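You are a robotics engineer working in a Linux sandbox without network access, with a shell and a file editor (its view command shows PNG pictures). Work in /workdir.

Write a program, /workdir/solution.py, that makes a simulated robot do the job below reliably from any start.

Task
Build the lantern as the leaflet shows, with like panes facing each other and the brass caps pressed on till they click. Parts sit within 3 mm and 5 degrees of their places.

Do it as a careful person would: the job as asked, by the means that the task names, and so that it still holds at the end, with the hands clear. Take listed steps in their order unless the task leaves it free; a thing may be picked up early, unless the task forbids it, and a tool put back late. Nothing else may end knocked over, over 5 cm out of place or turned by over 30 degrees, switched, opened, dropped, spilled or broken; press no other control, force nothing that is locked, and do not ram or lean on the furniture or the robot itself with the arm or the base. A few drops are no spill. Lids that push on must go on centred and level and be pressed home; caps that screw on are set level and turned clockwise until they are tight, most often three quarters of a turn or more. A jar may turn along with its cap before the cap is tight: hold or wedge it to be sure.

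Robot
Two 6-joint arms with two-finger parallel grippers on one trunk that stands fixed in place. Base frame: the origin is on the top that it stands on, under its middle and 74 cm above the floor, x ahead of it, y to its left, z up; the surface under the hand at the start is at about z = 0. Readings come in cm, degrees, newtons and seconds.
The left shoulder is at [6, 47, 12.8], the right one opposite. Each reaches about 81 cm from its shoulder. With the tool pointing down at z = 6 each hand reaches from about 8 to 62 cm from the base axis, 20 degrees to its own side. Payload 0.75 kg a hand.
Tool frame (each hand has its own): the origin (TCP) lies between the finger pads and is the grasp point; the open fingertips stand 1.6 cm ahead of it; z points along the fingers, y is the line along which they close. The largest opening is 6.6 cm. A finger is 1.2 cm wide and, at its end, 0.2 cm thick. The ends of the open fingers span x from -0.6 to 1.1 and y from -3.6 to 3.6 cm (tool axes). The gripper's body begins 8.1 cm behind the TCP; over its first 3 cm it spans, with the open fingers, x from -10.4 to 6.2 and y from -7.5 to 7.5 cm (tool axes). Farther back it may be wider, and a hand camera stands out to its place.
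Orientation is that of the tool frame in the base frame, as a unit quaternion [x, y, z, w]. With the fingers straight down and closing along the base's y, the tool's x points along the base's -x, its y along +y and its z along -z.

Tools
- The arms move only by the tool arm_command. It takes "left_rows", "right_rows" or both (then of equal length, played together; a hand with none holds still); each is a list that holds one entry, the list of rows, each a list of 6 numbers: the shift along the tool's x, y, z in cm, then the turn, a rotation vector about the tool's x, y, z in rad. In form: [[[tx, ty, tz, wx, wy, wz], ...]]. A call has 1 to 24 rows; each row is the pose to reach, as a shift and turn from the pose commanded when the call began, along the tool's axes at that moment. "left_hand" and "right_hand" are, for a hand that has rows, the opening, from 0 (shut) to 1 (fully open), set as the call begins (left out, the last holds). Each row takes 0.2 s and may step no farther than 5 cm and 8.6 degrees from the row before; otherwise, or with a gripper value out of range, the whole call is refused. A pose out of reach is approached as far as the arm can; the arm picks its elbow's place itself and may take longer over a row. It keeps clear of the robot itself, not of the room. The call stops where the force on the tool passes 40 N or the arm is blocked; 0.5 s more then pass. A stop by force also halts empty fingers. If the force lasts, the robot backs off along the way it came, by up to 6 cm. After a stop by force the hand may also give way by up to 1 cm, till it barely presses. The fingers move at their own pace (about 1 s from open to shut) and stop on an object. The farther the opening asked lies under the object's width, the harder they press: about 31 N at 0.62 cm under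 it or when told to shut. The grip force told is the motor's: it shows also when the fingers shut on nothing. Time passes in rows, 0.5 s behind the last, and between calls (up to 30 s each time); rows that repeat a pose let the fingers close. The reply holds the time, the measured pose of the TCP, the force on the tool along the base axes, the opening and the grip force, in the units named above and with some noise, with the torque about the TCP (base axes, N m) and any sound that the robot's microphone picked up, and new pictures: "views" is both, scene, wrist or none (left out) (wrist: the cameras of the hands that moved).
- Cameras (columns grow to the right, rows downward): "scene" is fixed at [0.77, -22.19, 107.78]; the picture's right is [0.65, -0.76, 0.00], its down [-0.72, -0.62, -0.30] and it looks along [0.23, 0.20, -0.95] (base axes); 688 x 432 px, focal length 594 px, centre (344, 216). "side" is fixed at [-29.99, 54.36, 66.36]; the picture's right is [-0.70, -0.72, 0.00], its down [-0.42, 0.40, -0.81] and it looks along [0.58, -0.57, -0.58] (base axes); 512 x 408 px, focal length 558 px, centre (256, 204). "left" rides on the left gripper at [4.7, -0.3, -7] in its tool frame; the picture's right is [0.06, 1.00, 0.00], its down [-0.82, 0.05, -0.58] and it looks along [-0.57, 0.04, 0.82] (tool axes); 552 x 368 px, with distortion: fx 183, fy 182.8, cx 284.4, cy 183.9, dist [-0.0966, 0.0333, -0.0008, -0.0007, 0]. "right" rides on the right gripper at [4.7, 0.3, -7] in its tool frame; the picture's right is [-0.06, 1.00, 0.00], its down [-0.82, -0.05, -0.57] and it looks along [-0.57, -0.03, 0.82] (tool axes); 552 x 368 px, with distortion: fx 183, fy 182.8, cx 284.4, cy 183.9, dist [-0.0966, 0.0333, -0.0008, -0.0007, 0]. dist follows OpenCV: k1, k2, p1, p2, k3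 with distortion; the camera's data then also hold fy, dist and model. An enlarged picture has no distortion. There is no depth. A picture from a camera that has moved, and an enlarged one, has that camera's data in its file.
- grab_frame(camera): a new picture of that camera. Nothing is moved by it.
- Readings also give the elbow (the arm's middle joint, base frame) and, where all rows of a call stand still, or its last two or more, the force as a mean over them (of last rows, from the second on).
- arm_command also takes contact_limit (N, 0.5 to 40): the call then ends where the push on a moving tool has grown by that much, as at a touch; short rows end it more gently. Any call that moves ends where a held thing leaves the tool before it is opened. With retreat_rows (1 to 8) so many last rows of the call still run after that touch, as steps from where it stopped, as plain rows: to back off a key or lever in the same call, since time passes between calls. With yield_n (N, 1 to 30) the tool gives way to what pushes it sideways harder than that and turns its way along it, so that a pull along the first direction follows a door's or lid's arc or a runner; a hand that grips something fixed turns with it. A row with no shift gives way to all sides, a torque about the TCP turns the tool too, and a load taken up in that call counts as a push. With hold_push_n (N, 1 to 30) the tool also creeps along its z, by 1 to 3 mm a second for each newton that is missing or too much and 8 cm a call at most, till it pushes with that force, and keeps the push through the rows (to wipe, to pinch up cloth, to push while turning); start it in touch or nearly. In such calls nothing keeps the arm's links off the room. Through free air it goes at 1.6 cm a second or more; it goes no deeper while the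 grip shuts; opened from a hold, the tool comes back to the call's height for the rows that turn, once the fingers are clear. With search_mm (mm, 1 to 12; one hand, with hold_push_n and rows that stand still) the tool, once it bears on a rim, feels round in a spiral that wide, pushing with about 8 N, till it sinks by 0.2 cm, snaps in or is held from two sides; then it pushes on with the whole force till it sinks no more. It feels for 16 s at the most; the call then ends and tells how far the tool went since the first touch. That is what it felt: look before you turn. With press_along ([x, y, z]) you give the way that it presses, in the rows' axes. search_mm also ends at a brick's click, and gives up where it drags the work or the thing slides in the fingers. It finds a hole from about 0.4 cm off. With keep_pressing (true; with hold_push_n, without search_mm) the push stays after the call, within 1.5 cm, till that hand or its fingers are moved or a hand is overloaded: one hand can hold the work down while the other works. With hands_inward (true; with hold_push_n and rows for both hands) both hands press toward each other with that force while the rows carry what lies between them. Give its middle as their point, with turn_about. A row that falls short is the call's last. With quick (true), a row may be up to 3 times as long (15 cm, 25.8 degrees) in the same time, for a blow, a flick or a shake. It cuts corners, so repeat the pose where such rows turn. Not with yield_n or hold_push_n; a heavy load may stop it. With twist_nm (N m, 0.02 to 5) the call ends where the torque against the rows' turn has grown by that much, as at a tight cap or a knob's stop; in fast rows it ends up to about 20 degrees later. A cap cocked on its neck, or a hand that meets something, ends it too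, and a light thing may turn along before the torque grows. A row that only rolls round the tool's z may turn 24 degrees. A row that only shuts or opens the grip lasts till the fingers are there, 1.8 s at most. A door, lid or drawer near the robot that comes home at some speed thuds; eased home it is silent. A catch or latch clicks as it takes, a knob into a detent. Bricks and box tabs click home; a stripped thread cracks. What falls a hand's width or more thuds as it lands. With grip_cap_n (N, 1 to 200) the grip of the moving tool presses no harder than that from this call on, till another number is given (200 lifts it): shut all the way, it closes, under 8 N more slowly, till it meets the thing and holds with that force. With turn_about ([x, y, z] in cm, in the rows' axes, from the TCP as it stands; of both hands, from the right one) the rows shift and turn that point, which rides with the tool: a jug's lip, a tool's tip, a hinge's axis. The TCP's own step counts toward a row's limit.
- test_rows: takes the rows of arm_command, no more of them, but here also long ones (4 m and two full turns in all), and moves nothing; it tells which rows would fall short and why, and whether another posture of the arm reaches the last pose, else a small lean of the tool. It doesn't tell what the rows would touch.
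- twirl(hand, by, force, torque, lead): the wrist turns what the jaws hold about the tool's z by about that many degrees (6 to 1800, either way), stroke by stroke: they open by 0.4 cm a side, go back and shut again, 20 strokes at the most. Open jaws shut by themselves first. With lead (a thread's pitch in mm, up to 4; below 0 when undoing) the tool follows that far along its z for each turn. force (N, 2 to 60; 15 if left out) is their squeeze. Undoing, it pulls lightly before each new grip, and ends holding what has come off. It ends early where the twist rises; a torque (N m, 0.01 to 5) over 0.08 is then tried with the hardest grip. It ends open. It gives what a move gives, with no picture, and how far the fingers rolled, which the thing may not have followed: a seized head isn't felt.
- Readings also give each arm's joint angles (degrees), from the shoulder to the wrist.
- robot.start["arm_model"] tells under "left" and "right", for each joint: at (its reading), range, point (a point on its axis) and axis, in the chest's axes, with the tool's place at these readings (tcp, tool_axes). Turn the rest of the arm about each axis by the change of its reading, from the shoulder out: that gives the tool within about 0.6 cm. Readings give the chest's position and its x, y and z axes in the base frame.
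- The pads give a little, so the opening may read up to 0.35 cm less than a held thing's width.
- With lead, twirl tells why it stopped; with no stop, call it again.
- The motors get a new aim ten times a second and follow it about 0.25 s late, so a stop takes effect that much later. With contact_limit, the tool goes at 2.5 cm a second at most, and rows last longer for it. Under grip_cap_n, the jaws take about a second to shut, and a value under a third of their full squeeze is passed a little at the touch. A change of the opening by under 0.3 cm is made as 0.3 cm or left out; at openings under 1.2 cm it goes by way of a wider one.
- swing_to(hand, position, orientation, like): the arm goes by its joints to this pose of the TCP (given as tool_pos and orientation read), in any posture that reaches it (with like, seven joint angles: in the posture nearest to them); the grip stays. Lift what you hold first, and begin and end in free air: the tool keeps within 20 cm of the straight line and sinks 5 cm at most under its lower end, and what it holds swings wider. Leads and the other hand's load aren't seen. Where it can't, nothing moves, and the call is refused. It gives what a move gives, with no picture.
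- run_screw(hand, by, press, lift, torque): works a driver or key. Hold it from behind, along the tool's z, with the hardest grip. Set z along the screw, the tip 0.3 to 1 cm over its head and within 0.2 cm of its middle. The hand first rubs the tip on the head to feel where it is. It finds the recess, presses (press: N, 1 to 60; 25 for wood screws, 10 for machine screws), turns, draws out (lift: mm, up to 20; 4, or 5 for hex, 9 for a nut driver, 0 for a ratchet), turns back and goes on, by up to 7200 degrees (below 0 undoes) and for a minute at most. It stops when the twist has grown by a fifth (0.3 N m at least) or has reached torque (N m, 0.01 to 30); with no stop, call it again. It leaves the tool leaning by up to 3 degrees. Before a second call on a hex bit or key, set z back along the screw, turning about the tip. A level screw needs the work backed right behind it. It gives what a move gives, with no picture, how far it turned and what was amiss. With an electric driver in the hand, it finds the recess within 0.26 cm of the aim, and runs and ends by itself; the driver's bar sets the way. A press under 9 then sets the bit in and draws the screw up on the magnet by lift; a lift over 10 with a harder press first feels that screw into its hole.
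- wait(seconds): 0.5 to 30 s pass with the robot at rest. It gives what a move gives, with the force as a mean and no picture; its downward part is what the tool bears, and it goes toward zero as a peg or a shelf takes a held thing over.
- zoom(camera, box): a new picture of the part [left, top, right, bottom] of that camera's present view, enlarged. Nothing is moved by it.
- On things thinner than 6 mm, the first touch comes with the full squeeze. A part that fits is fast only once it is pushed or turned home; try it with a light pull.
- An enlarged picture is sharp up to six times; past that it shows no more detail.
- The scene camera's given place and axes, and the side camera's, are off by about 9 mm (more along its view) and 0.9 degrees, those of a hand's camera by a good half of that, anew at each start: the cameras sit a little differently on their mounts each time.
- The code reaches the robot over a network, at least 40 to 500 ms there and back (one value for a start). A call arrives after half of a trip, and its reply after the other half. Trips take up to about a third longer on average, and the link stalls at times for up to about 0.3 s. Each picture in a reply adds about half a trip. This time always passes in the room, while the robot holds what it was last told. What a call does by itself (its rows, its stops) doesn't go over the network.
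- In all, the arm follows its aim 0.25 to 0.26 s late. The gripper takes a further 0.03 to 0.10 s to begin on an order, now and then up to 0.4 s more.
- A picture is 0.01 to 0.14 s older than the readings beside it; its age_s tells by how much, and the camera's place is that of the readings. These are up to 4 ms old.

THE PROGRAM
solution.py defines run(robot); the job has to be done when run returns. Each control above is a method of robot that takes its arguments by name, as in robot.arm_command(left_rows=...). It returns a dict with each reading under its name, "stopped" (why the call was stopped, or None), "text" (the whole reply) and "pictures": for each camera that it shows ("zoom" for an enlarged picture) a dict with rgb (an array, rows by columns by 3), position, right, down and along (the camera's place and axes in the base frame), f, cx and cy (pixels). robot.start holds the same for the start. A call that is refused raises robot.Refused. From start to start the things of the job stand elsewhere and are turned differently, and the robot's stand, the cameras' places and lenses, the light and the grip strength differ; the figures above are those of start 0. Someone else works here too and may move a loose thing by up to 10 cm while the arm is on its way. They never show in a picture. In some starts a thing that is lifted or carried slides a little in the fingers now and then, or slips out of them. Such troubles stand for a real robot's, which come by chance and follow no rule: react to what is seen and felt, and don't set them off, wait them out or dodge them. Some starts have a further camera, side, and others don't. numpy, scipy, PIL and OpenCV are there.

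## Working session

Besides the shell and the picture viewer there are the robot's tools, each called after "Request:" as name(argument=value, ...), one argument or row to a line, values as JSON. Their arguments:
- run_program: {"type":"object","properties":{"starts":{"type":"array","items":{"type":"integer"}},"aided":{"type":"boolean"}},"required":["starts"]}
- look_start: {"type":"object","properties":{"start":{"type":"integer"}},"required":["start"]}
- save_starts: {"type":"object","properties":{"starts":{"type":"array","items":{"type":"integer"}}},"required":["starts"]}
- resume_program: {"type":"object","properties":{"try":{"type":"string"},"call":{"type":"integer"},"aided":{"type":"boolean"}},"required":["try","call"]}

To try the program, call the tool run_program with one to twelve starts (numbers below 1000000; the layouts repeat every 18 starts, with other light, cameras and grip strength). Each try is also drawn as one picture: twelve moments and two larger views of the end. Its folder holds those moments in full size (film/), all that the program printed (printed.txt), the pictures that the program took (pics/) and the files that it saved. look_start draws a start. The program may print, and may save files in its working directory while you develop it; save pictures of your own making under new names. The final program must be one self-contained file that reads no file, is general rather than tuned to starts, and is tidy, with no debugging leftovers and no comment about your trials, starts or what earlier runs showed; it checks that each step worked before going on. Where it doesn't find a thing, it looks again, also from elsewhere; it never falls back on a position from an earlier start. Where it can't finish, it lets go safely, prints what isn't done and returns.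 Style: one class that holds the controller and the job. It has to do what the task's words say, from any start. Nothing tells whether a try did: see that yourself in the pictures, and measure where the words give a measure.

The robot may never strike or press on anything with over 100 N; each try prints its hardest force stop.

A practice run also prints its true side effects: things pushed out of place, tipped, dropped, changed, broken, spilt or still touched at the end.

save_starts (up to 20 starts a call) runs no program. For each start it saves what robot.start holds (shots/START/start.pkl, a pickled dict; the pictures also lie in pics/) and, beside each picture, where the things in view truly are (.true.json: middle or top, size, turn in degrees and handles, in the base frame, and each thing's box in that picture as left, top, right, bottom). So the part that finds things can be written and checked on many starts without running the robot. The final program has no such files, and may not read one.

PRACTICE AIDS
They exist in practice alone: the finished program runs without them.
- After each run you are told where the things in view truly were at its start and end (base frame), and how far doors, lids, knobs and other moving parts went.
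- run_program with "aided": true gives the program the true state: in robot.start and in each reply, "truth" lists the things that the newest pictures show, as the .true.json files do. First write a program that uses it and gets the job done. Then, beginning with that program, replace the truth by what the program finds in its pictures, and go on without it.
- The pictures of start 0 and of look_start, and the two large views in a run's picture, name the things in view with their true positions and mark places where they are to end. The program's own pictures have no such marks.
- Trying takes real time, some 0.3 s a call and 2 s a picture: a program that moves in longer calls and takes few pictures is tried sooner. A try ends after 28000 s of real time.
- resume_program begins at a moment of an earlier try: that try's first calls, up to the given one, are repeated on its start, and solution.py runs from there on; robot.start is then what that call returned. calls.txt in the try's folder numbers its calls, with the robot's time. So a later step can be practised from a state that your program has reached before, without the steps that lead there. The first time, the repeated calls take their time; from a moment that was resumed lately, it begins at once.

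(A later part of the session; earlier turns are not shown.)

```bash
cd /workdir && cat src/e_control.py
```

```text
# ---------------------------------------------------------------- the job

class LanternBuilder:
    """Drives both arms, keeps track of the kit and builds the lantern."""

    def __init__(self, robot):
        self.robot = robot
        self.lenses = robot.start["pictures"]
        self.rng = np.random.default_rng(0)
        self.arms = [self.new_arm(name, side) for name, side in zip(HANDS, (-1, 1))]
        self.bodies = []
        self.cameras = {}
        self.board_colours = {}
        self.robot_pose = np.eye(4)
        self.heard = ""
        self.candle, self.lid, *self.caps = map(new_part, ["candle", "lid"] + ["cap"] * 4)
        self.posts = {}
        self.read(robot.start)

    def new_arm(self, name, side):
        start = self.robot.start
        tool = pose(Rotation.from_quat(start[name + "_orientation"]).as_matrix(), start[name + "_tool_pos"])
        return Record(name=name, side=side, shoulder=pose(None, SHOULDER * (1, -side, 1)), q=None, aim=None,
                      factors=LEAD_FACTORS.copy(), factor_doubt=np.diag(LEAD_DEVIATIONS.ravel() ** 2),
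                      width=FULL_OPENING, held=None, grip=None, sightings=[],
                      mount=inverse(tool) @ camera_pose(start["pictures"][name]),
                      calibration=np.zeros(len(CALIBRATION_PRIOR)), doubt=np.diag(CALIBRATION_PRIOR ** 2))

    def other(self, arm):
        return self.arms[arm is self.arms[0]]

    # ------------------------------------------------------------ readings and kinematics

    def read(self, reply):
        """Takes in a reply. The tool's pose is told more finely than the joints, so both are used."""
        self.heard += reply["text"].lower()
        weights = 1 / np.r_[[0.012] * 3, [0.0009] * 3]
        for arm in self.arms:
            q = np.delete(np.array(reply[arm.name + "_joint angles"], float), 2)
            told = pose(Rotation.from_quat(reply[arm.name + "_orientation"]).as_matrix(),
                        reply[arm.name + "_tool_pos"])
            J = tool_jacobian(arm.side, q) * weights[:, None]
            miss = offset(told, arm.shoulder @ link_poses(arm.side, q)[3]) * weights
            arm.q = q + np.linalg.solve(J.T @ J + np.eye(6) / 0.035 ** 2, J.T @ miss)
            arm.width = reply[arm.name + "_width"]
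            arm.force = np.array(reply[arm.name + "_wrist_force"])
            if arm.held:
                arm.held.T = self.tool(arm) @ arm.grip
                if arm.width < 0.4 * HANDLING[arm.held.kind].width:
                    arm.held.lost, arm.held = True, None

    def foot(self, arm, calibration):
        return self.robot_pose @ arm.shoulder @ small_poses(calibration[..., 8:14])

    def links(self, arm, q=None, calibration=None):
        q = arm.q if q is None else q
        calibration = arm.calibration if calibration is None else calibration
        foot = self.foot(arm, calibration)
        return [foot @ T for T in link_poses(arm.side, q + joint_errors(q, calibration))]

    def tool(self, arm, q=None):
        """Where the tool truly is at these joint readings."""
        return self.links(arm, q)[3]

    def eye(self, arm, q, calibration):
        return self.links(arm, q, calibration)[3] @ arm.mount @ small_poses(calibration[..., 14:])

    def solve(self, arm, T):
        """The joint readings at which the tool truly has these poses."""
        true = joint_angles(arm.side, inverse(self.foot(arm, arm.calibration)) @ T)
        return true - joint_errors(true - arm.calibration[:6], arm.calibration)

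    # ------------------------------------------------------------ moving

    def send(self, arm, aims, opening=None):
        """Plays joint aims as rows. Tells whether they all ran."""
        poses, last = [link_poses(arm.side, arm.aim)[3]], arm.aim
        for aim in aims:
            step = offset(link_poses(arm.side, aim)[3], poses[-1])
            count = int(max(np.linalg.norm(step[:3]) / 4.6, np.degrees(np.linalg.norm(step[3:])) / 8.2)) + 1
            poses += list(link_poses(arm.side, np.linspace(last, aim, count + 1)[1:])[3])
            last = aim
        hand = {} if opening is None else {arm.name + "_hand": float(np.clip(opening / FULL_OPENING, 0, 1))}
        for first in range(0, len(poses) - 1, 24):
            rows = offset(inverse(poses[first]) @ np.array(poses[first + 1:first + 25]), np.eye(4))
            reply = self.robot.arm_command(**{arm.name + "_rows": [rows.tolist()]}, **hand)
            self.read(reply)
            hand = {}
            if reply["stopped"] or "out of reach" in reply["text"]:
                self.take_aim(arm, arm.q)
                return False
        arm.aim = last
        return True

    def aims_for(self, arm, q, directions):
        """The aims that bring the joints to q when they move in these directions (0: at rest)."""
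        aims = q + (lead_terms(arm.side, q, directions) * arm.factors).sum(-1)
        if arm.held:
            weight = 0.0981 * HANDLING[arm.held.kind].mass
            aims -= weight * lever_arms(arm.side, q, apply(arm.grip, arm.held.shape.centre)) / STIFFNESS
        return aims

    def take_aim(self, arm, q):
        """Rows count from the commanded pose; a swing to a posture close by makes that pose known."""
        aim = self.aims_for(arm, q, np.zeros(6))
        T = arm.shoulder @ link_poses(arm.side, aim)[3]
        try:
            self.read(self.robot.swing_to(hand=arm.name, position=T[:3, 3].tolist(),
                                          orientation=Rotation.from_matrix(T[:3, :3]).as_quat().tolist(),
                                          like=np.insert(aim, 2, 0).tolist()))
        except self.robot.Refused:
            aim = self.aims_for(arm, arm.q, np.zeros(6))
        arm.aim = aim

    def follow(self, arm, path, opening=None, touching=False):
        """Leads the joints along a path, each aim running ahead by what friction holds back."""
        start = trailing = arm.q
        directions = []
        for q in path:
            trailing = np.clip(trailing, q - 0.03, q + 0.03)
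            directions.append((q - trailing) / 0.03)
        aims = list(self.aims_for(arm, np.array(path), np.array(directions)))
        done = self.send(arm, aims + aims[-1:], opening)
        if done and not touching:
            self.learn_leads(arm, start, path[-1], directions[-1])
        return done

    def learn_leads(self, arm, start, goal, directions):
        """Updates the lead factors from where the joints have come to rest in free air."""
        moved = arm.q - start
        directions = np.where(abs(goal - start) > 0.08, directions, np.where(abs(moved) > 0.12, np.sign(moved), 0))
        used = np.flatnonzero(abs(directions) > 0.9)
        arm.factor_doubt += np.kron(np.eye(6), np.diag([0.02 + 0.05 * min(abs(moved).max() / 30, 1), 0, 0, 0]) ** 2)
        H = (np.eye(6)[:, :, None] * lead_terms(arm.side, arm.q, directions)).reshape(6, 24)[used]
        miss = (arm.aim - self.aims_for(arm, arm.q, directions))[used]
        wobble = np.linalg.inv(tool_jacobian(arm.side, arm.q))[used, 3:] * np.radians(0.22)
        S = H @ arm.factor_doubt @ H.T + wobble @ wobble.T + 0.07 ** 2 * np.eye(len(used))
        if len(used) and miss @ np.linalg.solve(S, miss) < 60:
            gain = np.linalg.solve(S, H @ arm.factor_doubt).T
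            arm.factors += (gain @ miss).reshape(6, 4)
            arm.factor_doubt -= gain @ H @ arm.factor_doubt

    def set_fingers(self, arm, opening):
        return self.send(arm, [arm.aim] * 3, opening)

    def glide(self, arm, T, pace=1.0, opening=None, touching=False):
        """Moves the tool in a straight line, by pace cm a row. Tells whether it could."""
        start = self.tool(arm)
        step = offset(T, start)
        count = int(max(np.linalg.norm(step[:3]), np.degrees(np.linalg.norm(step[3:])) / 3) / pace) + 1
        path = self.solve(arm, np.array([nudged(start, step * (k + 1) / count) for k in range(count)]))
        if not np.isfinite(path).all() or abs(np.diff(np.vstack([arm.q, path]), axis=0)).max() > 25:
            return False
        return self.follow(arm, path, opening, touching)

    def settle(self, arm, T, point=(0, 0, 0), within=0.1, rounds=4, pace=0.6):
        """Glides to T, and again till this point of the tool is where T wants it. Tells the miss."""
        goal = T
        for _ in range(rounds):
            if not self.glide(arm, goal, pace):
                return np.inf
            now = self.tool(arm)
            miss = apply(T, point) - apply(now, point)
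            askew = np.degrees(np.linalg.norm(offset(T, now)[3:])) > 1.0
            if np.linalg.norm(miss * (1, 1, 0.5)) < within and not askew:
                break
            goal = T if askew else shifted(now, miss)
        return np.linalg.norm(miss * (1, 1, 0.5))

    def arm_bodies(self, arm, q=None, width=None):
        """The links from the turret out, then the two fingers."""
        links = self.links(arm, q)
        half = (arm.width if width is None else width) / 2
        return ([Record(shape=s, T=T) for s, T in zip(LINK_SHAPES, links)]
                + [Record(shape=s, T=links[3] @ at(0, side * half, 0)) for s, side in zip(FINGERS, (-1, 1))])

    def surroundings(self, arm):
        return self.without(arm.held) + self.arm_bodies(self.other(arm))

    def clearance(self, arm, q, things, limit, width=None):
        """Room between the things and the arm in this posture, with what it holds."""
        parts = self.arm_bodies(arm, q, width)[2:]
        if arm.held:
            parts.append(Record(shape=arm.held.shape, T=parts[1].T @ arm.grip))
        return least_gap(parts, things, limit)

    def home(self, arm):
        return np.array([-8.0, -32.0, 118.0, 0.0, 72.0, 0.0])

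    def route(self, arm, goal, margin):
        """Postures to pass on the way to the goal that keep the margin, or None."""
        things = self.surroundings(arm)
        ends = [(self.tool(arm, q)[:3, 3], self.clearance(arm, q, things, margin)) for q in (arm.q, goal)]

        def clear(a, b):
            count = int(self.effort(arm, a, b) * 2.5) + 2
            for q in sorted(np.linspace(a, b, count + 1)[1:], key=lambda q: abs(q - (a + b) / 2).sum()):
                place = self.tool(arm, q)[:3, 3]
                need = min(margin, *(gap - 0.3 + 0.2 * np.linalg.norm(place - end) for end, gap in ends))
                if self.clearance(arm, q, things, need) < need:
                    return False
            return True

        def raised(q, lift, fold):
            return np.clip(q + (0, -lift, fold, 0, 0, 0), JOINT_RANGE[0] - 5, JOINT_RANGE[1] + 3)

        ways = [[]]
        for lift, fold in ((7, 0), (14, 0), (20, 12), (28, 5), (35, 30)):
            first, second = raised(arm.q, lift, fold), raised(goal, lift, fold)
            ways += [[(first + second) / 2], [first, second]]
        ways += [[self.home(arm)], [raised(arm.q, 14, 0), self.home(arm), raised(goal, 14, 0)]]
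        for _ in range(40):
            ways.append([raised(q + self.rng.normal(size=6) * (12, 0, 0, 15, 15, 30), *self.rng.uniform(-5, 35, 2))
                         for q in (arm.q, goal)])
        for way in ways:
            stops = [arm.q, *way, goal]
            if all(clear(a, b) for a, b in zip(stops, stops[1:])):
                return stops
        return None

    def effort(self, arm, a, b):
        """The rows that a move by the joints takes at full pace."""
        T = link_poses(arm.side, np.linspace(a, b, 9))[3]
        steps = offset(T[1:], T[:-1])
        return 8 * max(np.linalg.norm(steps[:, :3], axis=1).max() / 3.8,
                       np.degrees(np.linalg.norm(steps[:, 3:], axis=1)).max() / 7.5, abs(b - a).max() / 80)

    def travel(self, arm, goal, margin=2.5, opening=None):
        """Takes the arm through free air to a posture, sending the other arm home if it is in the way."""
        other = self.other(arm)
        crowded = self.clearance(arm, goal, self.arm_bodies(other), 3) < 3
        stops = None if crowded else self.route(arm, goal, margin)
        if stops is None and abs(other.q - self.home(other)).max() > 5:
            self.go_through(other, self.route(other, self.home(other), margin))
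        return self.go_through(arm, stops or self.route(arm, goal, margin) or self.route(arm, goal, margin / 2), opening)

    def go_through(self, arm, stops, opening=None):
        if stops is None:
            return False
        path = []
        for a, b in zip(stops, stops[1:]):
            count = int(self.effort(arm, a, b)) + 4
            pace = np.minimum(np.minimum(np.arange(count) + 1, count - np.arange(count)), 3)
            path += list(a + np.outer(np.cumsum(pace) / pace.sum(), b - a))
        return self.follow(arm, path, opening)
```

```bash
cd /workdir && cat src/f_looking.py src/g_finding.py
```

```text
    # ------------------------------------------------------------ looking

    def add(self, kind, T):
        self.bodies.append(new_part(kind, T))
        return self.bodies[-1]

    def all_of(self, kind):
        return [b for b in self.bodies if b.kind == kind]

    def without(self, *parts):
        return [b for b in self.bodies if not any(b is part for part in parts)]

    def eye_jacobian(self, arm, q):
        """The camera's poses in these postures, and how they change with the calibration."""
        count = len(arm.calibration)
        T = self.eye(arm, q[:, None], arm.calibration + np.vstack([np.zeros(count), 1e-3 * np.eye(count)]))
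        steps = offset(T[:, 1:].reshape(-1, 4, 4), np.repeat(T[:, 0], count, 0))
        return T[:, 0], steps.reshape(len(q), count, 6).transpose(0, 2, 1) * 1e3

    def camera(self, name, q=None):
        """The pose of a camera and its covariance."""
        if name not in HANDS:
            return self.cameras[name].T, self.cameras[name].covariance
        arm = self.arms[HANDS.index(name)]
        (T,), (J,) = self.eye_jacobian(arm, (arm.q if q is None else q)[None])
        return T, J @ arm.doubt @ J.T + spread(0.08, 0.15)

    def look(self, name, points=None, most=6.0):
        """A picture, enlarged up to `most` times so that it just holds the points."""
        lens = self.lenses[name]
        size = np.array(lens["rgb"].shape[1::-1], float)
        middle, factor = size / 2, 1.0
        if points is not None:
            local = apply(inverse(self.camera(name)[0]), points)
            uv = np.clip(local[:, :2] / np.maximum(local[:, 2:], 0.1), -1.6, 1.6)
            k1, k2 = lens["dist"][:2] if "dist" in lens else (0, 0)
            r2 = (uv * uv).sum(1, keepdims=True)
            uv = np.clip(uv * (1 + k1 * r2 + k2 * r2 * r2) * lens["f"] + (lens["cx"], lens["cy"]), 0, size)
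            middle = (uv.min(0) + uv.max(0)) / 2
            factor = np.clip((size / (np.ptp(uv, axis=0) + 8)).min(), 1, most)
        half = size / factor / 2
        middle = np.clip(middle, half, size - half)
        reply = self.robot.zoom(camera=name, box=np.r_[middle - half, middle + half].round().astype(int).tolist())
        return self.view_of(name, reply["pictures"]["zoom"])

    def view_of(self, name, picture):
        q = None
        if name in HANDS:
            arm = self.arms[HANDS.index(name)]
            q = joint_angles(arm.side, inverse(arm.shoulder) @ camera_pose(picture) @ inverse(arm.mount))
            arm.q = q = q if abs(q - arm.q).max() < 3 else arm.q
        view = make_view(picture, *self.camera(name, q))
        view.name, view.q, view.prior = name, q, view.T
        for arm in self.arms:
            if arm.name == name:
                view.riders = [Record(shape=b.shape, T=inverse(view.T) @ b.T) for b in self.arm_bodies(arm)]
            else:
                view.blockers += self.arm_bodies(arm)
        return view

    def scenery(self):
        return [b for b in self.bodies if b.kind not in ("robot", "table")]

    def edge_groups(self, views, bodies, step):
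        """The visible edges of the bodies, as `search_edges` takes them."""
        groups = []
        for view in views:
            found = [edge_geometry(view, b.T, *visible_edges(view, b, self.without(b) + [b], step, -20)) for b in bodies]
            groups.append((view, np.vstack([f[0] for f in found]), np.vstack([f[2] for f in found])))
        return groups

    def register(self, view):
        """Finds a camera that may be well off its expected pose. Tells whether the kit was found."""
        landmarks = [b for b in self.bodies if b.kind in ("board", "base", "frame", "post", "pane")]
        view.blockers += [b for b in self.bodies if not any(b is m for m in landmarks + view.blockers)]
        points, shades = shade_chart()
        shown = in_picture(view, points, -50) & ~hidden(view.T[:3, 3], points, landmarks + view.blockers)
        best = Record(match=-1)
        for _ in range(3):
            view.T = view.prior
            covariance = view.covariance
            if np.trace(covariance[:3, :3]) > 0.6 ** 2 and shown.sum() > 40:
                step = search_shades(view, points[shown], shades[shown], view.T[:3, 3], covariance, self.rng)
                view.T, covariance = nudged_against(view.T, step), spread(0.5, 0.8)
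            step = search_edges(self.edge_groups([view], landmarks, 14), view.T[:3, 3], covariance, self.rng)
            view.T = nudged_against(view.T, step)
            adjust([view], landmarks, [], (6, 4, 3, 2, 1.5, 1.2, 1.2))
            if view.match > best.match:
                best = Record(T=view.T, match=view.match, count=view.count, fitted=view.fitted)
            if view.match > 0.55:
                break
        vars(view).update(vars(best))
        bare = points[(shades == 1) & in_picture(view, points)]
        column, row = project(view, bare[~unseen(view, bare, self.bodies)]).astype(int).T
        if len(row) > 30:
            self.board_colours.setdefault(view.name, []).append(np.median(colour_terms(view.rgb[row, column]), 0))
        return view.match > 0.5 and view.count > 200

    def learn(self, view):
        """Improves a camera's calibration from a picture in which the kit was found well."""
        if view.match < 0.35 or view.count < 100:
            return
        if view.name not in HANDS:
            self.cameras[view.name] = Record(T=view.T, covariance=view.fitted + spread(0.1, 0.06))
            return
        arm = self.arms[HANDS.index(view.name)]
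        arm.sightings.append((view.q, view.T, np.linalg.inv(4 * view.fitted + spread(0.05, 0.1))))
        q, seen, weights = map(np.array, zip(*arm.sightings))
        for _ in range(3):
            T, J = self.eye_jacobian(arm, q)
            miss = offset(seen, T)
            surprise = np.einsum("ni,nij,nj->n", miss, weights, miss)
            W = weights / (1 + surprise / (20 + 2 * np.median(surprise)))[:, None, None]
            arm.doubt = np.linalg.inv(np.diag(CALIBRATION_PRIOR ** -2.0) + (J.transpose(0, 2, 1) @ W @ J).sum(0))
            arm.calibration = arm.calibration + arm.doubt @ (np.einsum("nia,nij,nj->a", J, W, miss)
                                                             - arm.calibration / CALIBRATION_PRIOR ** 2)

    def find_board(self):
        """Finds the board in the first pictures and from then on keeps all places in its frame."""
        self.add("board", np.eye(4))
        self.base = self.add("base", at(0, 0, MAT_TOP))
        self.frame = self.add("frame", FRAME_REST)
        for kind, rack in (("post", POST_RACK), ("pane", PANE_RACK)):
            for T in rack:
                self.add(kind, T)
        pictures = {name: p for name, p in self.lenses.items() if name not in HANDS}
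        best = None
        for x, y, yaw in itertools.product((28, 38), (-10, 0), (0,)):
            self.robot_pose = inverse(at(x, y, 0, yaw))
            self.cameras["scene"] = Record(T=self.robot_pose @ camera_pose(pictures["scene"]),
                                           covariance=spread(0.8, 0.7))
            view = self.view_of("scene", pictures["scene"])
            points, shades = shade_chart()
            shown = ~hidden(view.T[:3, 3], points, self.bodies + view.blockers)
            guess = inverse(nudged(np.eye(4), search_shades(view, points[shown], shades[shown], np.zeros(3),
                                                            spread((5, 5, 0), (0, 0, 8)), self.rng)))
            self.robot_pose = guess @ self.robot_pose
            self.cameras["scene"].T = guess @ view.T
            view = self.view_of("scene", pictures["scene"])
            self.register(view)
            if best is None or view.match > best.view.match:
                best = Record(view=view, robot_pose=self.robot_pose)
            if view.match > 0.55:
                break
        self.robot_pose = best.robot_pose
        self.learn(best.view)
        views = [best.view]
        for name in pictures.keys() - {"scene"}:
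            self.cameras[name] = Record(T=self.robot_pose @ camera_pose(pictures[name]), covariance=spread(1.2, 0.8))
            view = self.view_of(name, pictures[name])
            if self.register(view):
                self.learn(view)
                views.append(view)
            else:
                del self.cameras[name]
        self.bodies += [Record(kind="robot", shape=FIXED_ROBOT, T=self.robot_pose),
                        Record(kind="table", shape=TABLE, T=np.eye(4))]
        self.leaflet = self.add("leaflet", at(18.5, 0, 0))
        self.measure(views, [(self.leaflet, spread((2.5, 3.5, 0.05), (0.05, 0.5, 4)))])

    def measure(self, views, doubts):
        """Fits the cameras and some bodies, given with their covariances, to the pictures."""
        for view in views:
            view.blockers += [b for b in self.bodies if b.kind in ("robot", "table")]
        for body, covariance in doubts:
            body.prior, body.covariance = body.T, covariance
        for body, covariance in doubts:
            if np.trace(covariance[:3, :3]) > 0.2 ** 2:
                groups = self.edge_groups(views, [body], 7)
                body.T = nudged(body.T, search_edges(groups, body.T[:3, 3], covariance, self.rng))
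        adjust(views, self.scenery(), [body for body, _ in doubts])

    def viewpoints(self, arm, target, distances, slants):
        """Postures that show the target clear of the fingers, slanted by these angles from above."""
        mount = pose(spin(0, -20)) @ inverse(arm.mount @ small_poses(arm.calibration[14:]))
        T = np.array([pose(leaning(azimuth, slant, 90 + roll), target) @ at(0, 0, -distance) @ mount
                      for azimuth in range(0, 360, 20) for slant in slants for distance in distances
                      for roll in range(0, 360, 30)])
        q = self.solve(arm, T)
        return q[strain(q) < 1]

    def survey(self, arm, target):
        """Looks at a place from the posture that tells most about the arm's calibration."""
        options = self.viewpoints(arm, np.r_[target, BOARD_TOP], (33, 38), (10, 25, 40))
        _, J = self.eye_jacobian(arm, options)
        gain = np.linalg.slogdet(J @ arm.doubt @ J.transpose(0, 2, 1) + spread(0.1, 0.2))[1]
        margin = 3.5 if len(arm.sightings) > 1 else 6.0
        things = self.bodies
        for q in options[np.argsort(3 * strain(options) + abs(options - arm.q).max(1) / 60 - gain)]:
            if self.clearance(arm, q, things, margin) >= margin and self.travel(arm, q, margin, FULL_OPENING):
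                view = self.look(arm.name)
                if self.register(view):
                    self.learn(view)
                return [view]
        return []

    def calibrate(self, arm):
        """Lets a hand look over its side of the board till its pictures agree with its joints."""
        views = []
        places = [(x, -arm.side * y) for x, y in ((0, 3), (0, 12), (-12, 8), (2, 28), (8, 3), (-3, 0))]
        for turn, place in enumerate(places * 3):
            views += self.survey(arm, place)
            if turn >= len(places) - 1:
                priors = [self.camera(arm.name, view.q) for view in views]
                arm.sightings = []
                for view, (T, covariance) in zip(views, priors):
                    view.prior, view.covariance = T, covariance + spread(0.15, 0.25)
                    if self.register(view) and np.linalg.norm(offset(view.T, T)[:3]) < 1:
                        self.learn(view)
                if len(arm.sightings) >= 5:
                    break
        self.travel(arm, self.home(arm))
        return views if len(arm.sightings) >= 5 else []


    # ------------------------------------------------------------ finding parts

    def tint_map(self, view, tint):
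        return tinted(view, tint, np.median(self.board_colours.get(view.name) or self.board_colours["scene"], 0))

    def tint_share(self, part, views, tint=None):
        """The share of the part's telling points that show its tint."""
        points, found = apply(part.T, LOOKS[part.kind].points), [[]]
        for view in views if tint or part.tint else ():
            shown = in_picture(view, points) & ~unseen(view, points, self.without(part))
            column, row = project(view, points[shown]).astype(int).T
            found.append(self.tint_map(view, tint or part.tint)[row, column])
        found = np.concatenate(found)
        return found.sum() / (len(found) + 1)

    def overviews(self):
        """Fresh pictures of the table: from the fixed cameras first, then from hands that go round it."""
        for arm in self.arms:
            self.travel(arm, self.home(arm), opening=FULL_OPENING)
        fields = [np.array(list(itertools.product((-30, 25), (y - 17, y + 17), (2,)))) for y in (-38, -8, 22)]
        views = [self.look(name, field) for name in self.cameras for field in fields]
        for view in views:
            self.measure([view], [])
        yield views
        for places in (((11, 0), (-14, 5), (15, 26), (-12, 30)), ((0, 0), (0, 14), (5, 42), (-22, 18), (-24, -6))):
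            views = []
            for arm in self.arms:
                for x, y in places:
                    views += self.survey(arm, (x, -arm.side * y))
                self.travel(arm, self.home(arm))
            yield views

    def traces(self, part, views):
        """Places where the part's tint shows and nothing that is known explains it, the clearest first."""
        corner, cell, areas = np.array([-40.0, -70.0]), 0.5, np.zeros((150, 260), np.float32)
        height = 3.0 if part.kind in ("candle", "lid") else 1.0
        colourful = [b for b in self.bodies if b.kind not in FLOORS]
        for view in views:
            uv = 2 * np.argwhere(self.tint_map(view, part.tint)[::2, ::2])[:, ::-1]
            stride = len(uv) // 4000 + 1
            rays = np.c_[(uv[::stride] - view.centre) / view.f, np.ones(len(uv[::stride]))] @ view.T[:3, :3].T
            rays = rays[unit(rays)[:, 2] < -0.45]
            rays = rays[~hidden(view.T[:3, 3], view.T[:3, 3] - rays * view.T[2, 3] / rays[:, 2:], colourful, 0.5)]
            seen = np.zeros_like(areas)
            for level in {BOARD_TOP / 2, 3.6, self.frame.T[2, 3] + FRAME_HEIGHT if self.frame.placed else 3.6}:
                depth = (level + height - view.T[2, 3]) / rays[:, 2]
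                points = view.T[:3, 3] + depth[:, None] * rays
                index = np.floor((points[:, :2] - corner) / cell).astype(int)
                keep = np.flatnonzero((depth > 5) & ((index >= 0) & (index < areas.shape)).all(1))
                keep = keep[abs(floor_under(points[keep], self.bodies) - level) < 1]
                keep = keep[~unseen(view, points[keep], self.bodies)]
                np.add.at(seen, tuple(index[keep].T), stride * (2 * depth[keep] / view.f) ** 2)
            areas += cv2.GaussianBlur(np.minimum(seen, 0.5), (0, 0), 3 if part.kind in ("candle", "pane") else 1.5)
        places = []
        while len(places) < 5 and areas.max() > 0.025:
            i, j = np.unravel_index(areas.argmax(), areas.shape)
            places.append(corner + (np.array([i, j]) + 0.5) * cell)
            cv2.circle(areas, (int(j), int(i)), 6, 0, -1)
        return places

    def outlines(self, part, views):
        """For a part without a tint of its own: the place near its last one where its edges fit best."""
        last = part.T
        guesses = [T for step in itertools.product((-8, -4, 0, 4, 8), repeat=2)
                   for T in self.resting(part, last[:2, 3] + step)[:1]]
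        self.likeliest(part, views, guesses, spread((2, 2, 0.4), (2, 2, 25)))
        found, part.T = part.T, last
        return [found]

    def resting(self, part, place):
        """The poses in which a part may lie with its telling points at the place."""
        looks, poses = LOOKS[part.kind], []
        for tilt in looks.tilts:
            for heading in range(0, 360 if tilt or part.kind not in ROUND else 1, 30):
                R = spin(2, heading) @ spin(0, tilt)
                T = pose(R, np.r_[place, 40] - R @ looks.points.mean(0))
                points = apply(T, part.shape.points)
                floor = floor_under(points, [b for b in self.bodies if b.kind in FLOORS])
                levels = np.percentile(floor, (15, 85), method="nearest")
                poses += [shifted(T, (level - points[:, 2].min()) * UP) for level in levels[int(np.ptp(levels) < 0.5):]]
        return poses

    def likeliest(self, part, views, guesses, doubt):
        """Gives the part the pose that fits best, starting from each guess. Tells how well it fits."""
        steady = [Record(**{**vars(view), "prior": view.T, "covariance": view.fitted,
                            "blockers": view.blockers + self.without(part)}) for view in views]
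        results = []
        for T in guesses:
            part.T = part.prior = T
            part.covariance = about(doubt, -T[:3, :3] @ LOOKS[part.kind].points.mean(0))
            part.T = nudged(T, search_edges(self.edge_groups(views, [part], 7), T[:3, 3], part.covariance, self.rng))
            for view, original in zip(steady, views):
                view.T = original.T
            adjust(steady, [part], [part], (3, 2, 1.5, 1.2))
            afloat = max(abs(least_gap([part], self.without(part), 2.0)) - 0.3, 0)
            results.append((part.match * min(part.count / 30, 1) + 0.3 * (self.tint_share(part, views) - afloat), part.T))
        score, part.T = max(results, key=lambda result: result[0])
        return score

    def examine(self, part, guesses, doubt):
        """Looks from two sides for the part in one of these poses. Tells whether it is there."""
        points = np.vstack([apply(T, part.shape.points[::len(part.shape.points) // 12]) for T in guesses])
        middle = points.mean(0)
        frame = np.array(list(itertools.product(*zip(points.min(0) - 1.5, points.max(0) + 1.5))))
        sights = (points + middle) / 2
        views = self.pictures_of(sights, frame, self.cameras)
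        self.bodies.append(part)
        part.T = guesses[0]
        for arm in sorted(self.arms, key=lambda arm: arm.side * middle[1]) * 2:
            if sum(view.name in HANDS for view in views) == 0 or len(views) < 2:
                if self.post_hand(arm, sights, views[-1].T[:3, 3] if views else middle, (30, 42, 55), without=part):
                    views.append(self.look(arm.name, frame + 2 * np.sign(frame - middle)))
        self.bodies = self.without(part)
        if not views:
            return False
        self.measure(views, [])
        self.bodies.append(part)
        self.likeliest(part, views, guesses, doubt)
        part.lost = self.likeliest(part, views, [part.T], spread(0.15, 4)) < (0.65 if part.tint else 0.45)
        if part.lost:
            self.bodies = self.without(part)
        return not part.lost

    def search(self, part, guesses=(), views=()):
        """Looks for a part where it is likely to be, then all over the table. Tells whether it was found."""
        self.bodies = self.without(part)
        if any(self.examine(part, [T], spread((0.3, 0.3, 0.2), 3)) for T in guesses):
            return True
        for pictures in itertools.chain([views], self.overviews()):
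            if part.tint:
                trials = (self.resting(part, place) for place in self.traces(part, pictures))
            else:
                trials = [self.outlines(part, pictures)] if pictures else []
            if any(self.examine(part, poses, spread((0.6, 0.6, 0.3), (7, 7, 12))) for poses in trials):
                return True
        return False
```

```bash
cd /workdir && cat src/h_planning.py src/i_handling.py
```

```text
    # ------------------------------------------------------------ planning

    def grasps(self, part):
        """Tool poses in the part's frame, with how far each leans from the part's axis."""
        handling = HANDLING[part.kind]
        up = part.T[2, :3]
        downhill = np.degrees(np.arctan2(-up[1], -up[0]))
        anyhow = (downhill,) if up[2] < 0.7 else downhill + np.arange(0, 360, 15)
        leans = (0, 15, 28, 38, 46, 53, 60) + ((68, 78, 90) if up[2] < 0.7 else ())
        options = [(pose(leaning(azimuth, lean, roll), point) @ at(0, 0, -handling.ahead), lean)
                   for point, azimuths in handling.pads for azimuth in azimuths or anyhow
                   for lean in leans for roll in (0, 180) if lean or not roll]
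        return np.array([G for G, _ in options]), np.array([lean for _, lean in options], float)

    def stations(self, part, T, rise):
        """Tool poses round a grasp at T: the grasp itself, drawn back, and lifted."""
        lifted = T.copy()
        lifted[..., 2, 3] += rise
        return T, T @ at(0, 0, -HANDLING[part.kind].back), lifted

    def room(self, arm, part, T, rise, opening, things):
        """The least room that the hand has at a grasp's stations; fingers may come closer."""
        gap = 2.0
        grasp, back, lifted = self.stations(part, T, rise)
        for station in (grasp, back, (grasp + back) / 2, lifted):
            parts = self.arm_bodies(arm, self.solve(arm, station), opening)
            gap = least_gap(parts[4:], things, gap - 0.7) + 0.7
            gap = least_gap(parts[2:4], things, gap)
            if gap < 0.75:
                break
        return gap

    def plan(self, part, goals, rise, start=None):
        """The best arm and grasp to take the part to one of the goals, which it comes down on from `rise` above."""
        handling = HANDLING[part.kind]
        start = part.T if start is None else start
        grasps, leans = self.grasps(Record(kind=part.kind, T=start))
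        goals = np.array(goals)
        lift = min(handling.sink, 2.0) + 1.5
        options = []
        for arm in self.arms:
            picks, puts = start @ grasps, goals[:, None] @ grasps
            costs = [np.max([strain(self.solve(arm, T)) for T in self.stations(part, poses, height)], 0)
                     for poses, height in ((picks, lift), (puts, rise))]
            off_middle = np.linalg.norm((grasps @ (0, 0, handling.ahead, 1))[:, :2], axis=1)
            total = costs[0] + costs[1] + np.minimum(leans / 45, 1.4) ** 2 + 0.1 * off_middle
            for tried, grasp in part.misses:
                total += 0.8 * (tried is arm) * (np.linalg.norm(offset(grasps, grasp)[:, 3:], axis=1) < 0.5)
            options += [(total[k, g], arm, k, g) for k, g in np.argwhere(np.isfinite(total))]
        options.sort(key=lambda option: option[0])
        best, rooms = None, {}
        things = self.without(part)
        for cost, arm, k, g in options:
            if best and cost >= best.cost:
                break
            for T, height, opening in ((start @ grasps[g], lift, handling.wide), (goals[k] @ grasps[g], rise, handling.loose)):
                key = arm.name, opening, T.round(2).tobytes()
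                if key not in rooms:
                    rooms[key] = self.room(arm, part, T, height, opening, things)
                cost += 0.6 * (2 - rooms[key]) ** 2 if rooms[key] >= 0.75 else np.inf
                if cost == np.inf:
                    break
            if cost < (best.cost if best else np.inf):
                best = Record(cost=cost, arm=arm, grasp=grasps[g], goal=goals[k], lift=lift)
        if best and np.linalg.norm((best.goal - start)[:2, 3]) < 2:
            best.lift = max(lift, best.goal[2, 3] + rise - start[2, 3])
        return best

    def turns(self, part, T):
        """The poses in which the part would sit at T just as well."""
        step = 15 if part.kind in ROUND else {"post": 360, "pane": 180, "frame": 90}[part.kind]
        return [T @ at(0, 0, 0, yaw) for yaw in range(0, 360, step)]

    def post_hand(self, arm, points, other_eye, slants, coming=(), without=None):
        """Takes a free hand to where it sees the points from another side than the other eye does."""
        target = points.mean(0)
        options = np.vstack([arm.q, self.viewpoints(arm, target, (19, 25, 32), slants)])
        screens = self.without(without) + self.arm_bodies(self.other(arm))
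        taken = unit(target - other_eye)
        scores, shares = [], {}
        for k, (q, T) in enumerate(zip(options, self.eye(arm, options, arm.calibration))):
            key = T[:3, 3].round(1).tobytes()
            if key not in shares:
                shares[key] = 1 - hidden(T[:3, 3], points, screens).mean()
            sight = target - T[:3, 3]
            useful = angle_between(sight, T[:3, :3] @ spin(0, 20)[:, 2]) < 22 and shares[key] > 0.1
            scores.append(useful * (20 + 6 * shares[key] - np.linalg.norm(sight) / 14 - strain(q)
                                    - abs(angle_between(sight, -UP) - slants[1]) / 30 - 2 * (unit(sight) @ taken) ** 4
                                    - abs(q - arm.q).max() / 90 + 0.2 * (k == 0)))
        things = self.surroundings(arm) + list(coming)
        for k in np.argsort(np.nan_to_num(scores))[::-1][:150]:
            if scores[k] > 0 and self.clearance(arm, options[k], things, 3.0, FULL_OPENING) >= 3.0:
                if k == 0 or self.go_through(arm, self.route(arm, options[k], 2.5), FULL_OPENING):
                    return True
        return False

    def watch(self, arm, points, postures):
        """Posts the other hand where it sees the points, clear of the arm's coming postures."""
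        other = self.other(arm)
        coming = [b for q in postures for b in self.arm_bodies(arm, q)]
        if not self.post_hand(other, points, self.camera(arm.name)[0][:3, 3], (45, 58, 70), coming, arm.held):
            if self.clearance(other, other.q, coming, 3.0) < 3.0:
                self.travel(other, self.home(other))

    def pictures_of(self, points, frame, names=None, without=None):
        """Pictures that hold the frame, from the cameras that see a good part of the points."""
        views = []
        screens = self.without(without) + [b for arm in self.arms for b in self.arm_bodies(arm)]
        for name in (*HANDS, *self.cameras) if names is None else names:
            T, lens = self.camera(name)[0], self.lenses[name]
            probe = Record(T=T, f=lens["f"], centre=np.array([lens["cx"], lens["cy"]]),
                           size=np.array(lens["rgb"].shape[1::-1]))
            shown = in_picture(probe, points) & ~hidden(T[:3, 3], points, screens)
            if shown.mean() > (0.15 if name in HANDS else 0.5):
                views.append(self.look(name, frame))
        return views

    # ------------------------------------------------------------ taking and putting

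    def around(self, T, kind, margin):
        """The corners of a box round a part at T."""
        points = apply(T, SHAPES[kind].points)
        return np.array(list(itertools.product(*zip(points.min(0) - margin, points.max(0) + margin))))

    def without_spin(self, part, before):
        """A round part's turn about its own axis can't be seen; it keeps the one that it had."""
        if part.kind in ROUND:
            turn = Rotation.align_vectors([part.T[:3, 2]], [before[:3, 2]])[0].as_matrix()
            part.T = pose(turn @ before[:3, :3], part.T[:3, 3])

    def inspect(self, arm, part):
        """Measures a part that lies ahead of the hand. Tells whether it is there."""
        before = part.T
        views = [self.look(arm.name, self.around(part.T, part.kind, 3.0))]
        shift, turn = ((0.3, 0.3, 0.05), 2) if part.kind in ROUND else ((0.15, 0.15, 0.03), (0.5, 0.5, 2))
        self.measure(views, [(part, spread(shift, turn))])
        self.without_spin(part, before)
        print("   inspect %s %.2f %.2f" % (part.kind, part.match, self.tint_share(part, views)))
        if part.match + 0.3 * self.tint_share(part, views) < 0.45:
            part.T, part.lost = before, True
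        return not part.lost

    def take(self, part, plan):
        """Grasps the part and lifts it clear. Tells whether the hand has it."""
        arm, handling = plan.arm, HANDLING[part.kind]
        back = at(0, 0, -handling.back)
        if not self.travel(arm, self.solve(arm, part.T @ plan.grasp @ back), opening=handling.wide):
            return False
        if not self.inspect(arm, part):
            return False
        T = part.T @ plan.grasp
        self.settle(arm, T @ at(0, 0, 1.5 - handling.back), within=0.25, rounds=2)
        if self.settle(arm, T, within=0.12, rounds=3) < 0.5:
            self.set_fingers(arm, 0)
            print("   shut", arm.width)
            if abs(arm.width - handling.width + 0.1) < 0.4:
                arm.held, arm.grip = part, inverse(self.tool(arm)) @ part.T
                arm.grip[1, 3] -= apply(arm.grip, apply(plan.grasp, (0, 0, handling.ahead)))[1]
                self.glide(arm, shifted(self.tool(arm), plan.lift * UP), 0.5, touching=True)
                if arm.held is part:
                    return True
            self.set_fingers(arm, handling.wide)
        self.glide(arm, self.tool(arm) @ back)
        part.lost = True
        return False

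    def target_of(self, part, site):
        """The pose at the site that is nearest to the way in which the part is turned now."""
        T = site.where()
        if part.kind in ROUND:
            return pose(Rotation.align_vectors([T[:3, 2]], [part.T[:3, 2]])[0].as_matrix() @ part.T[:3, :3], T[:3, 3])
        return max(self.turns(part, T), key=lambda option: np.trace(option[:3, :3].T @ part.T[:3, :3]))

    def contact_points(self, part, goal, sink):
        """The part's lowest points as it is now, and where they will first touch."""
        points = part.shape.points
        points = points[points[:, 2] < points[:, 2].min() + 0.5]
        points = points[::max(1, len(points) // 24)]
        return np.vstack([apply(part.T, points), apply(goal, points) + (sink + 0.1) * UP])

    def sight(self, arm, site, slack):
        """Measures the held part, which may have slid, together with what it goes into."""
        part = arm.held
        points = self.contact_points(part, self.target_of(part, site), site.sink)
        frame = np.vstack([points + d for d in np.vstack([np.eye(3), -np.eye(3)]) * 2.5] + [self.tool(arm)[:3, 3]])
        views = self.pictures_of(np.vstack([points, apply(part.T, part.shape.points[::8])]), frame, without=part)
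        tool = self.tool(arm)
        best = Record(match=0.25, T=tool @ arm.grip)
        for slack in (slack, 0.6, 1.5) if views else ():
            part.T = before = tool @ arm.grip
            doubt = about(spread((slack, 0.1, slack), (1.0, 10 * slack, 1.0), tool[:3, :3]), (before - tool)[:3, 3])
            self.measure(views, [(part, doubt)] + site.doubts)
            self.without_spin(part, before)
            if part.match > best.match + 0.05:
                best = Record(match=part.match, T=part.T)
            if part.match > 0.5:
                break
        part.T, arm.grip = best.T, inverse(tool) @ best.T

    def height_over(self, part, site):
        return part.T[2, 3] - site.where()[2, 3]

    def put(self, arm, goal, site):
        """Brings the held part over its site, measures, and lowers it in. Tells whether it went in."""
        part = arm.held

        def tool_at(height):
            return shifted(self.target_of(part, site) @ inverse(arm.grip), height * UP)

        hover = self.solve(arm, shifted(goal @ inverse(arm.grip), site.rise * UP))
        if not any(arm.held is part and self.travel(arm, hover) for _ in range(2)) or arm.held is not part:
            return False
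        self.watch(arm, self.contact_points(part, goal, site.sink),
                   [self.solve(arm, T) for T in self.stations(part, tool_at(0), site.rise)])
        if arm.held is part:
            self.sight(arm, site, 0.3)
        for attempt in range(6):
            tip = apply(arm.grip, (0, 0, part.shape.points[:, 2].min()))
            if arm.held is part and attempt == 0:
                self.settle(arm, tool_at(site.rise - 0.4), tip, 0.15, 2)
            if arm.held is part:
                self.settle(arm, tool_at(site.sink + 0.7), tip, 0.12, 2)
            if arm.held is part:
                self.sight(arm, site, 0.1 if attempt == 0 else 0.2)
                self.settle(arm, tool_at(site.sink + 0.35), tip, 0.07, 4)
            if arm.held is part and self.lower(arm, site, tool_at):
                return True
            if arm.held is part:
                self.glide(arm, shifted(self.tool(arm), (site.sink + 0.9 - self.height_over(part, site)) * UP), touching=True)
        return False

    def lower(self, arm, site, tool_at):
        """Lowers the held part from just above its site, as long as it meets nothing. Tells whether it is down."""
        part, depth = arm.held, min(site.sink + 0.15, 1.0)
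        self.glide(arm, tool_at(site.sink - depth), 0.25, touching=True)
        print("   entered", offset(part.T, self.target_of(part, site))[:3] - site.sink * UP, arm.force)
        if self.height_over(part, site) > site.sink - 0.5 * depth:
            return False
        for height in np.arange(-0.2, site.sink - depth, 3.3)[::-1]:
            if arm.held is part and self.height_over(part, site) < height + 4.3:
                self.glide(arm, tool_at(height), 0.7, touching=True)
        if arm.held is part:
            self.sight(arm, site, 0.2)
        print("   down", offset(part.T, self.target_of(part, site))[:3], arm.force)
        return arm.held is part and self.height_over(part, site) < min(site.sink - 0.6 * depth, 1.0)

    def let_go(self, arm):
        """Opens the fingers and draws them back from the part."""
        handling, arm.held = HANDLING[arm.held.kind], None
        self.follow(arm, [arm.q], touching=True)
        self.set_fingers(arm, handling.loose)
        self.glide(arm, self.tool(arm) @ at(0, 0, -handling.back), 0.8)

    def sits(self, part, site):
        """Looks at a part that has been let go. Tells whether it sits where it belongs."""
        goal = part.T = self.target_of(part, site)
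        points = apply(goal, part.shape.points[::4])
        points = points[~hidden(goal[:3, 3] + 99 * UP, points, [self.base])]
        views = self.pictures_of(points, self.around(goal, part.kind, 2.5), without=part)
        self.measure(views, [(part, spread((0.1, 0.1, 0.3), (0.7, 0.7, 2)))] + site.doubts)
        self.without_spin(part, goal)
        print("   sits", part.kind, "%.2f" % part.match, deg6(offset(part.T, self.target_of(part, site))))
        part.lost = part.match < 0.4
        return not part.lost and self.is_at(part, site)

    def is_at(self, part, site):
        miss = offset(part.T, self.target_of(part, site))
        return np.linalg.norm(miss[:3]) < 0.28 and np.degrees(np.linalg.norm(miss[3:])) < 5

    def carry(self, part, plan, site):
        """One try at taking a part to a site. If it won't go in, it is put back."""
        arm = plan.arm
        part.misses.append((arm, plan.grasp))
        part.haunts = [part.T]
        if not self.take(part, plan):
            return False
        origin = part.haunts[0]
        seated = self.put(arm, plan.goal, site)
        if arm.held is part and not seated:
            self.put(arm, origin, self.site(part, lambda: origin, sink=RACK_DEPTH))
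        elif np.linalg.norm((part.T - plan.goal)[:2, 3]) < 2:
            part.haunts.insert(0, self.target_of(part, site))
        if arm.held is part:
            self.let_go(arm)
        if seated and self.sits(part, site):
            part.misses = []
            return True
        part.lost = True
        return False

    def press(self, cap, site):
        """Presses on a cap's dome with the fingertips, harder each time, till it is heard to snap."""
        dome = Record(kind="dome", T=cap.T, misses=cap.misses)
        plan = self.plan(dome, [cap.T], 0)
        if plan is None:
            return
        arm, handling = plan.arm, HANDLING["dome"]
        cap.misses.append((arm, plan.grasp))
        if not self.travel(arm, self.solve(arm, cap.T @ plan.grasp @ at(0, 0, -handling.back)), 2.0, handling.wide):
            return
        over, tip = self.target_of(cap, site) @ plan.grasp, (0, 0, handling.ahead)
        self.settle(arm, over, tip, 0.08)
        self.glide(arm, shifted(over, -0.7 * UP), 0.2, touching=True)
        levers = lever_arms(arm.side, arm.q, tip) / 100
        rest = self.aims_for(arm, arm.q, np.sign(levers))
        for force in (6, 12, 18, 24):
            print("   press", force, apply(self.tool(arm), tip) - apply(over, tip), arm.force)
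            sunk = (apply(over, tip) - apply(self.tool(arm), tip))[2] > 1.2
            if self.snapped() or sunk or not self.send(arm, [rest + force * levers / STIFFNESS] * 3):
                break
        self.glide(arm, shifted(self.tool(arm), 1.0 * UP), 0.5, touching=True)
        self.glide(arm, self.tool(arm) @ at(0, 0, -handling.back), touching=True)

    def snapped(self):
        return "snap" in self.heard or "click" in self.heard
```

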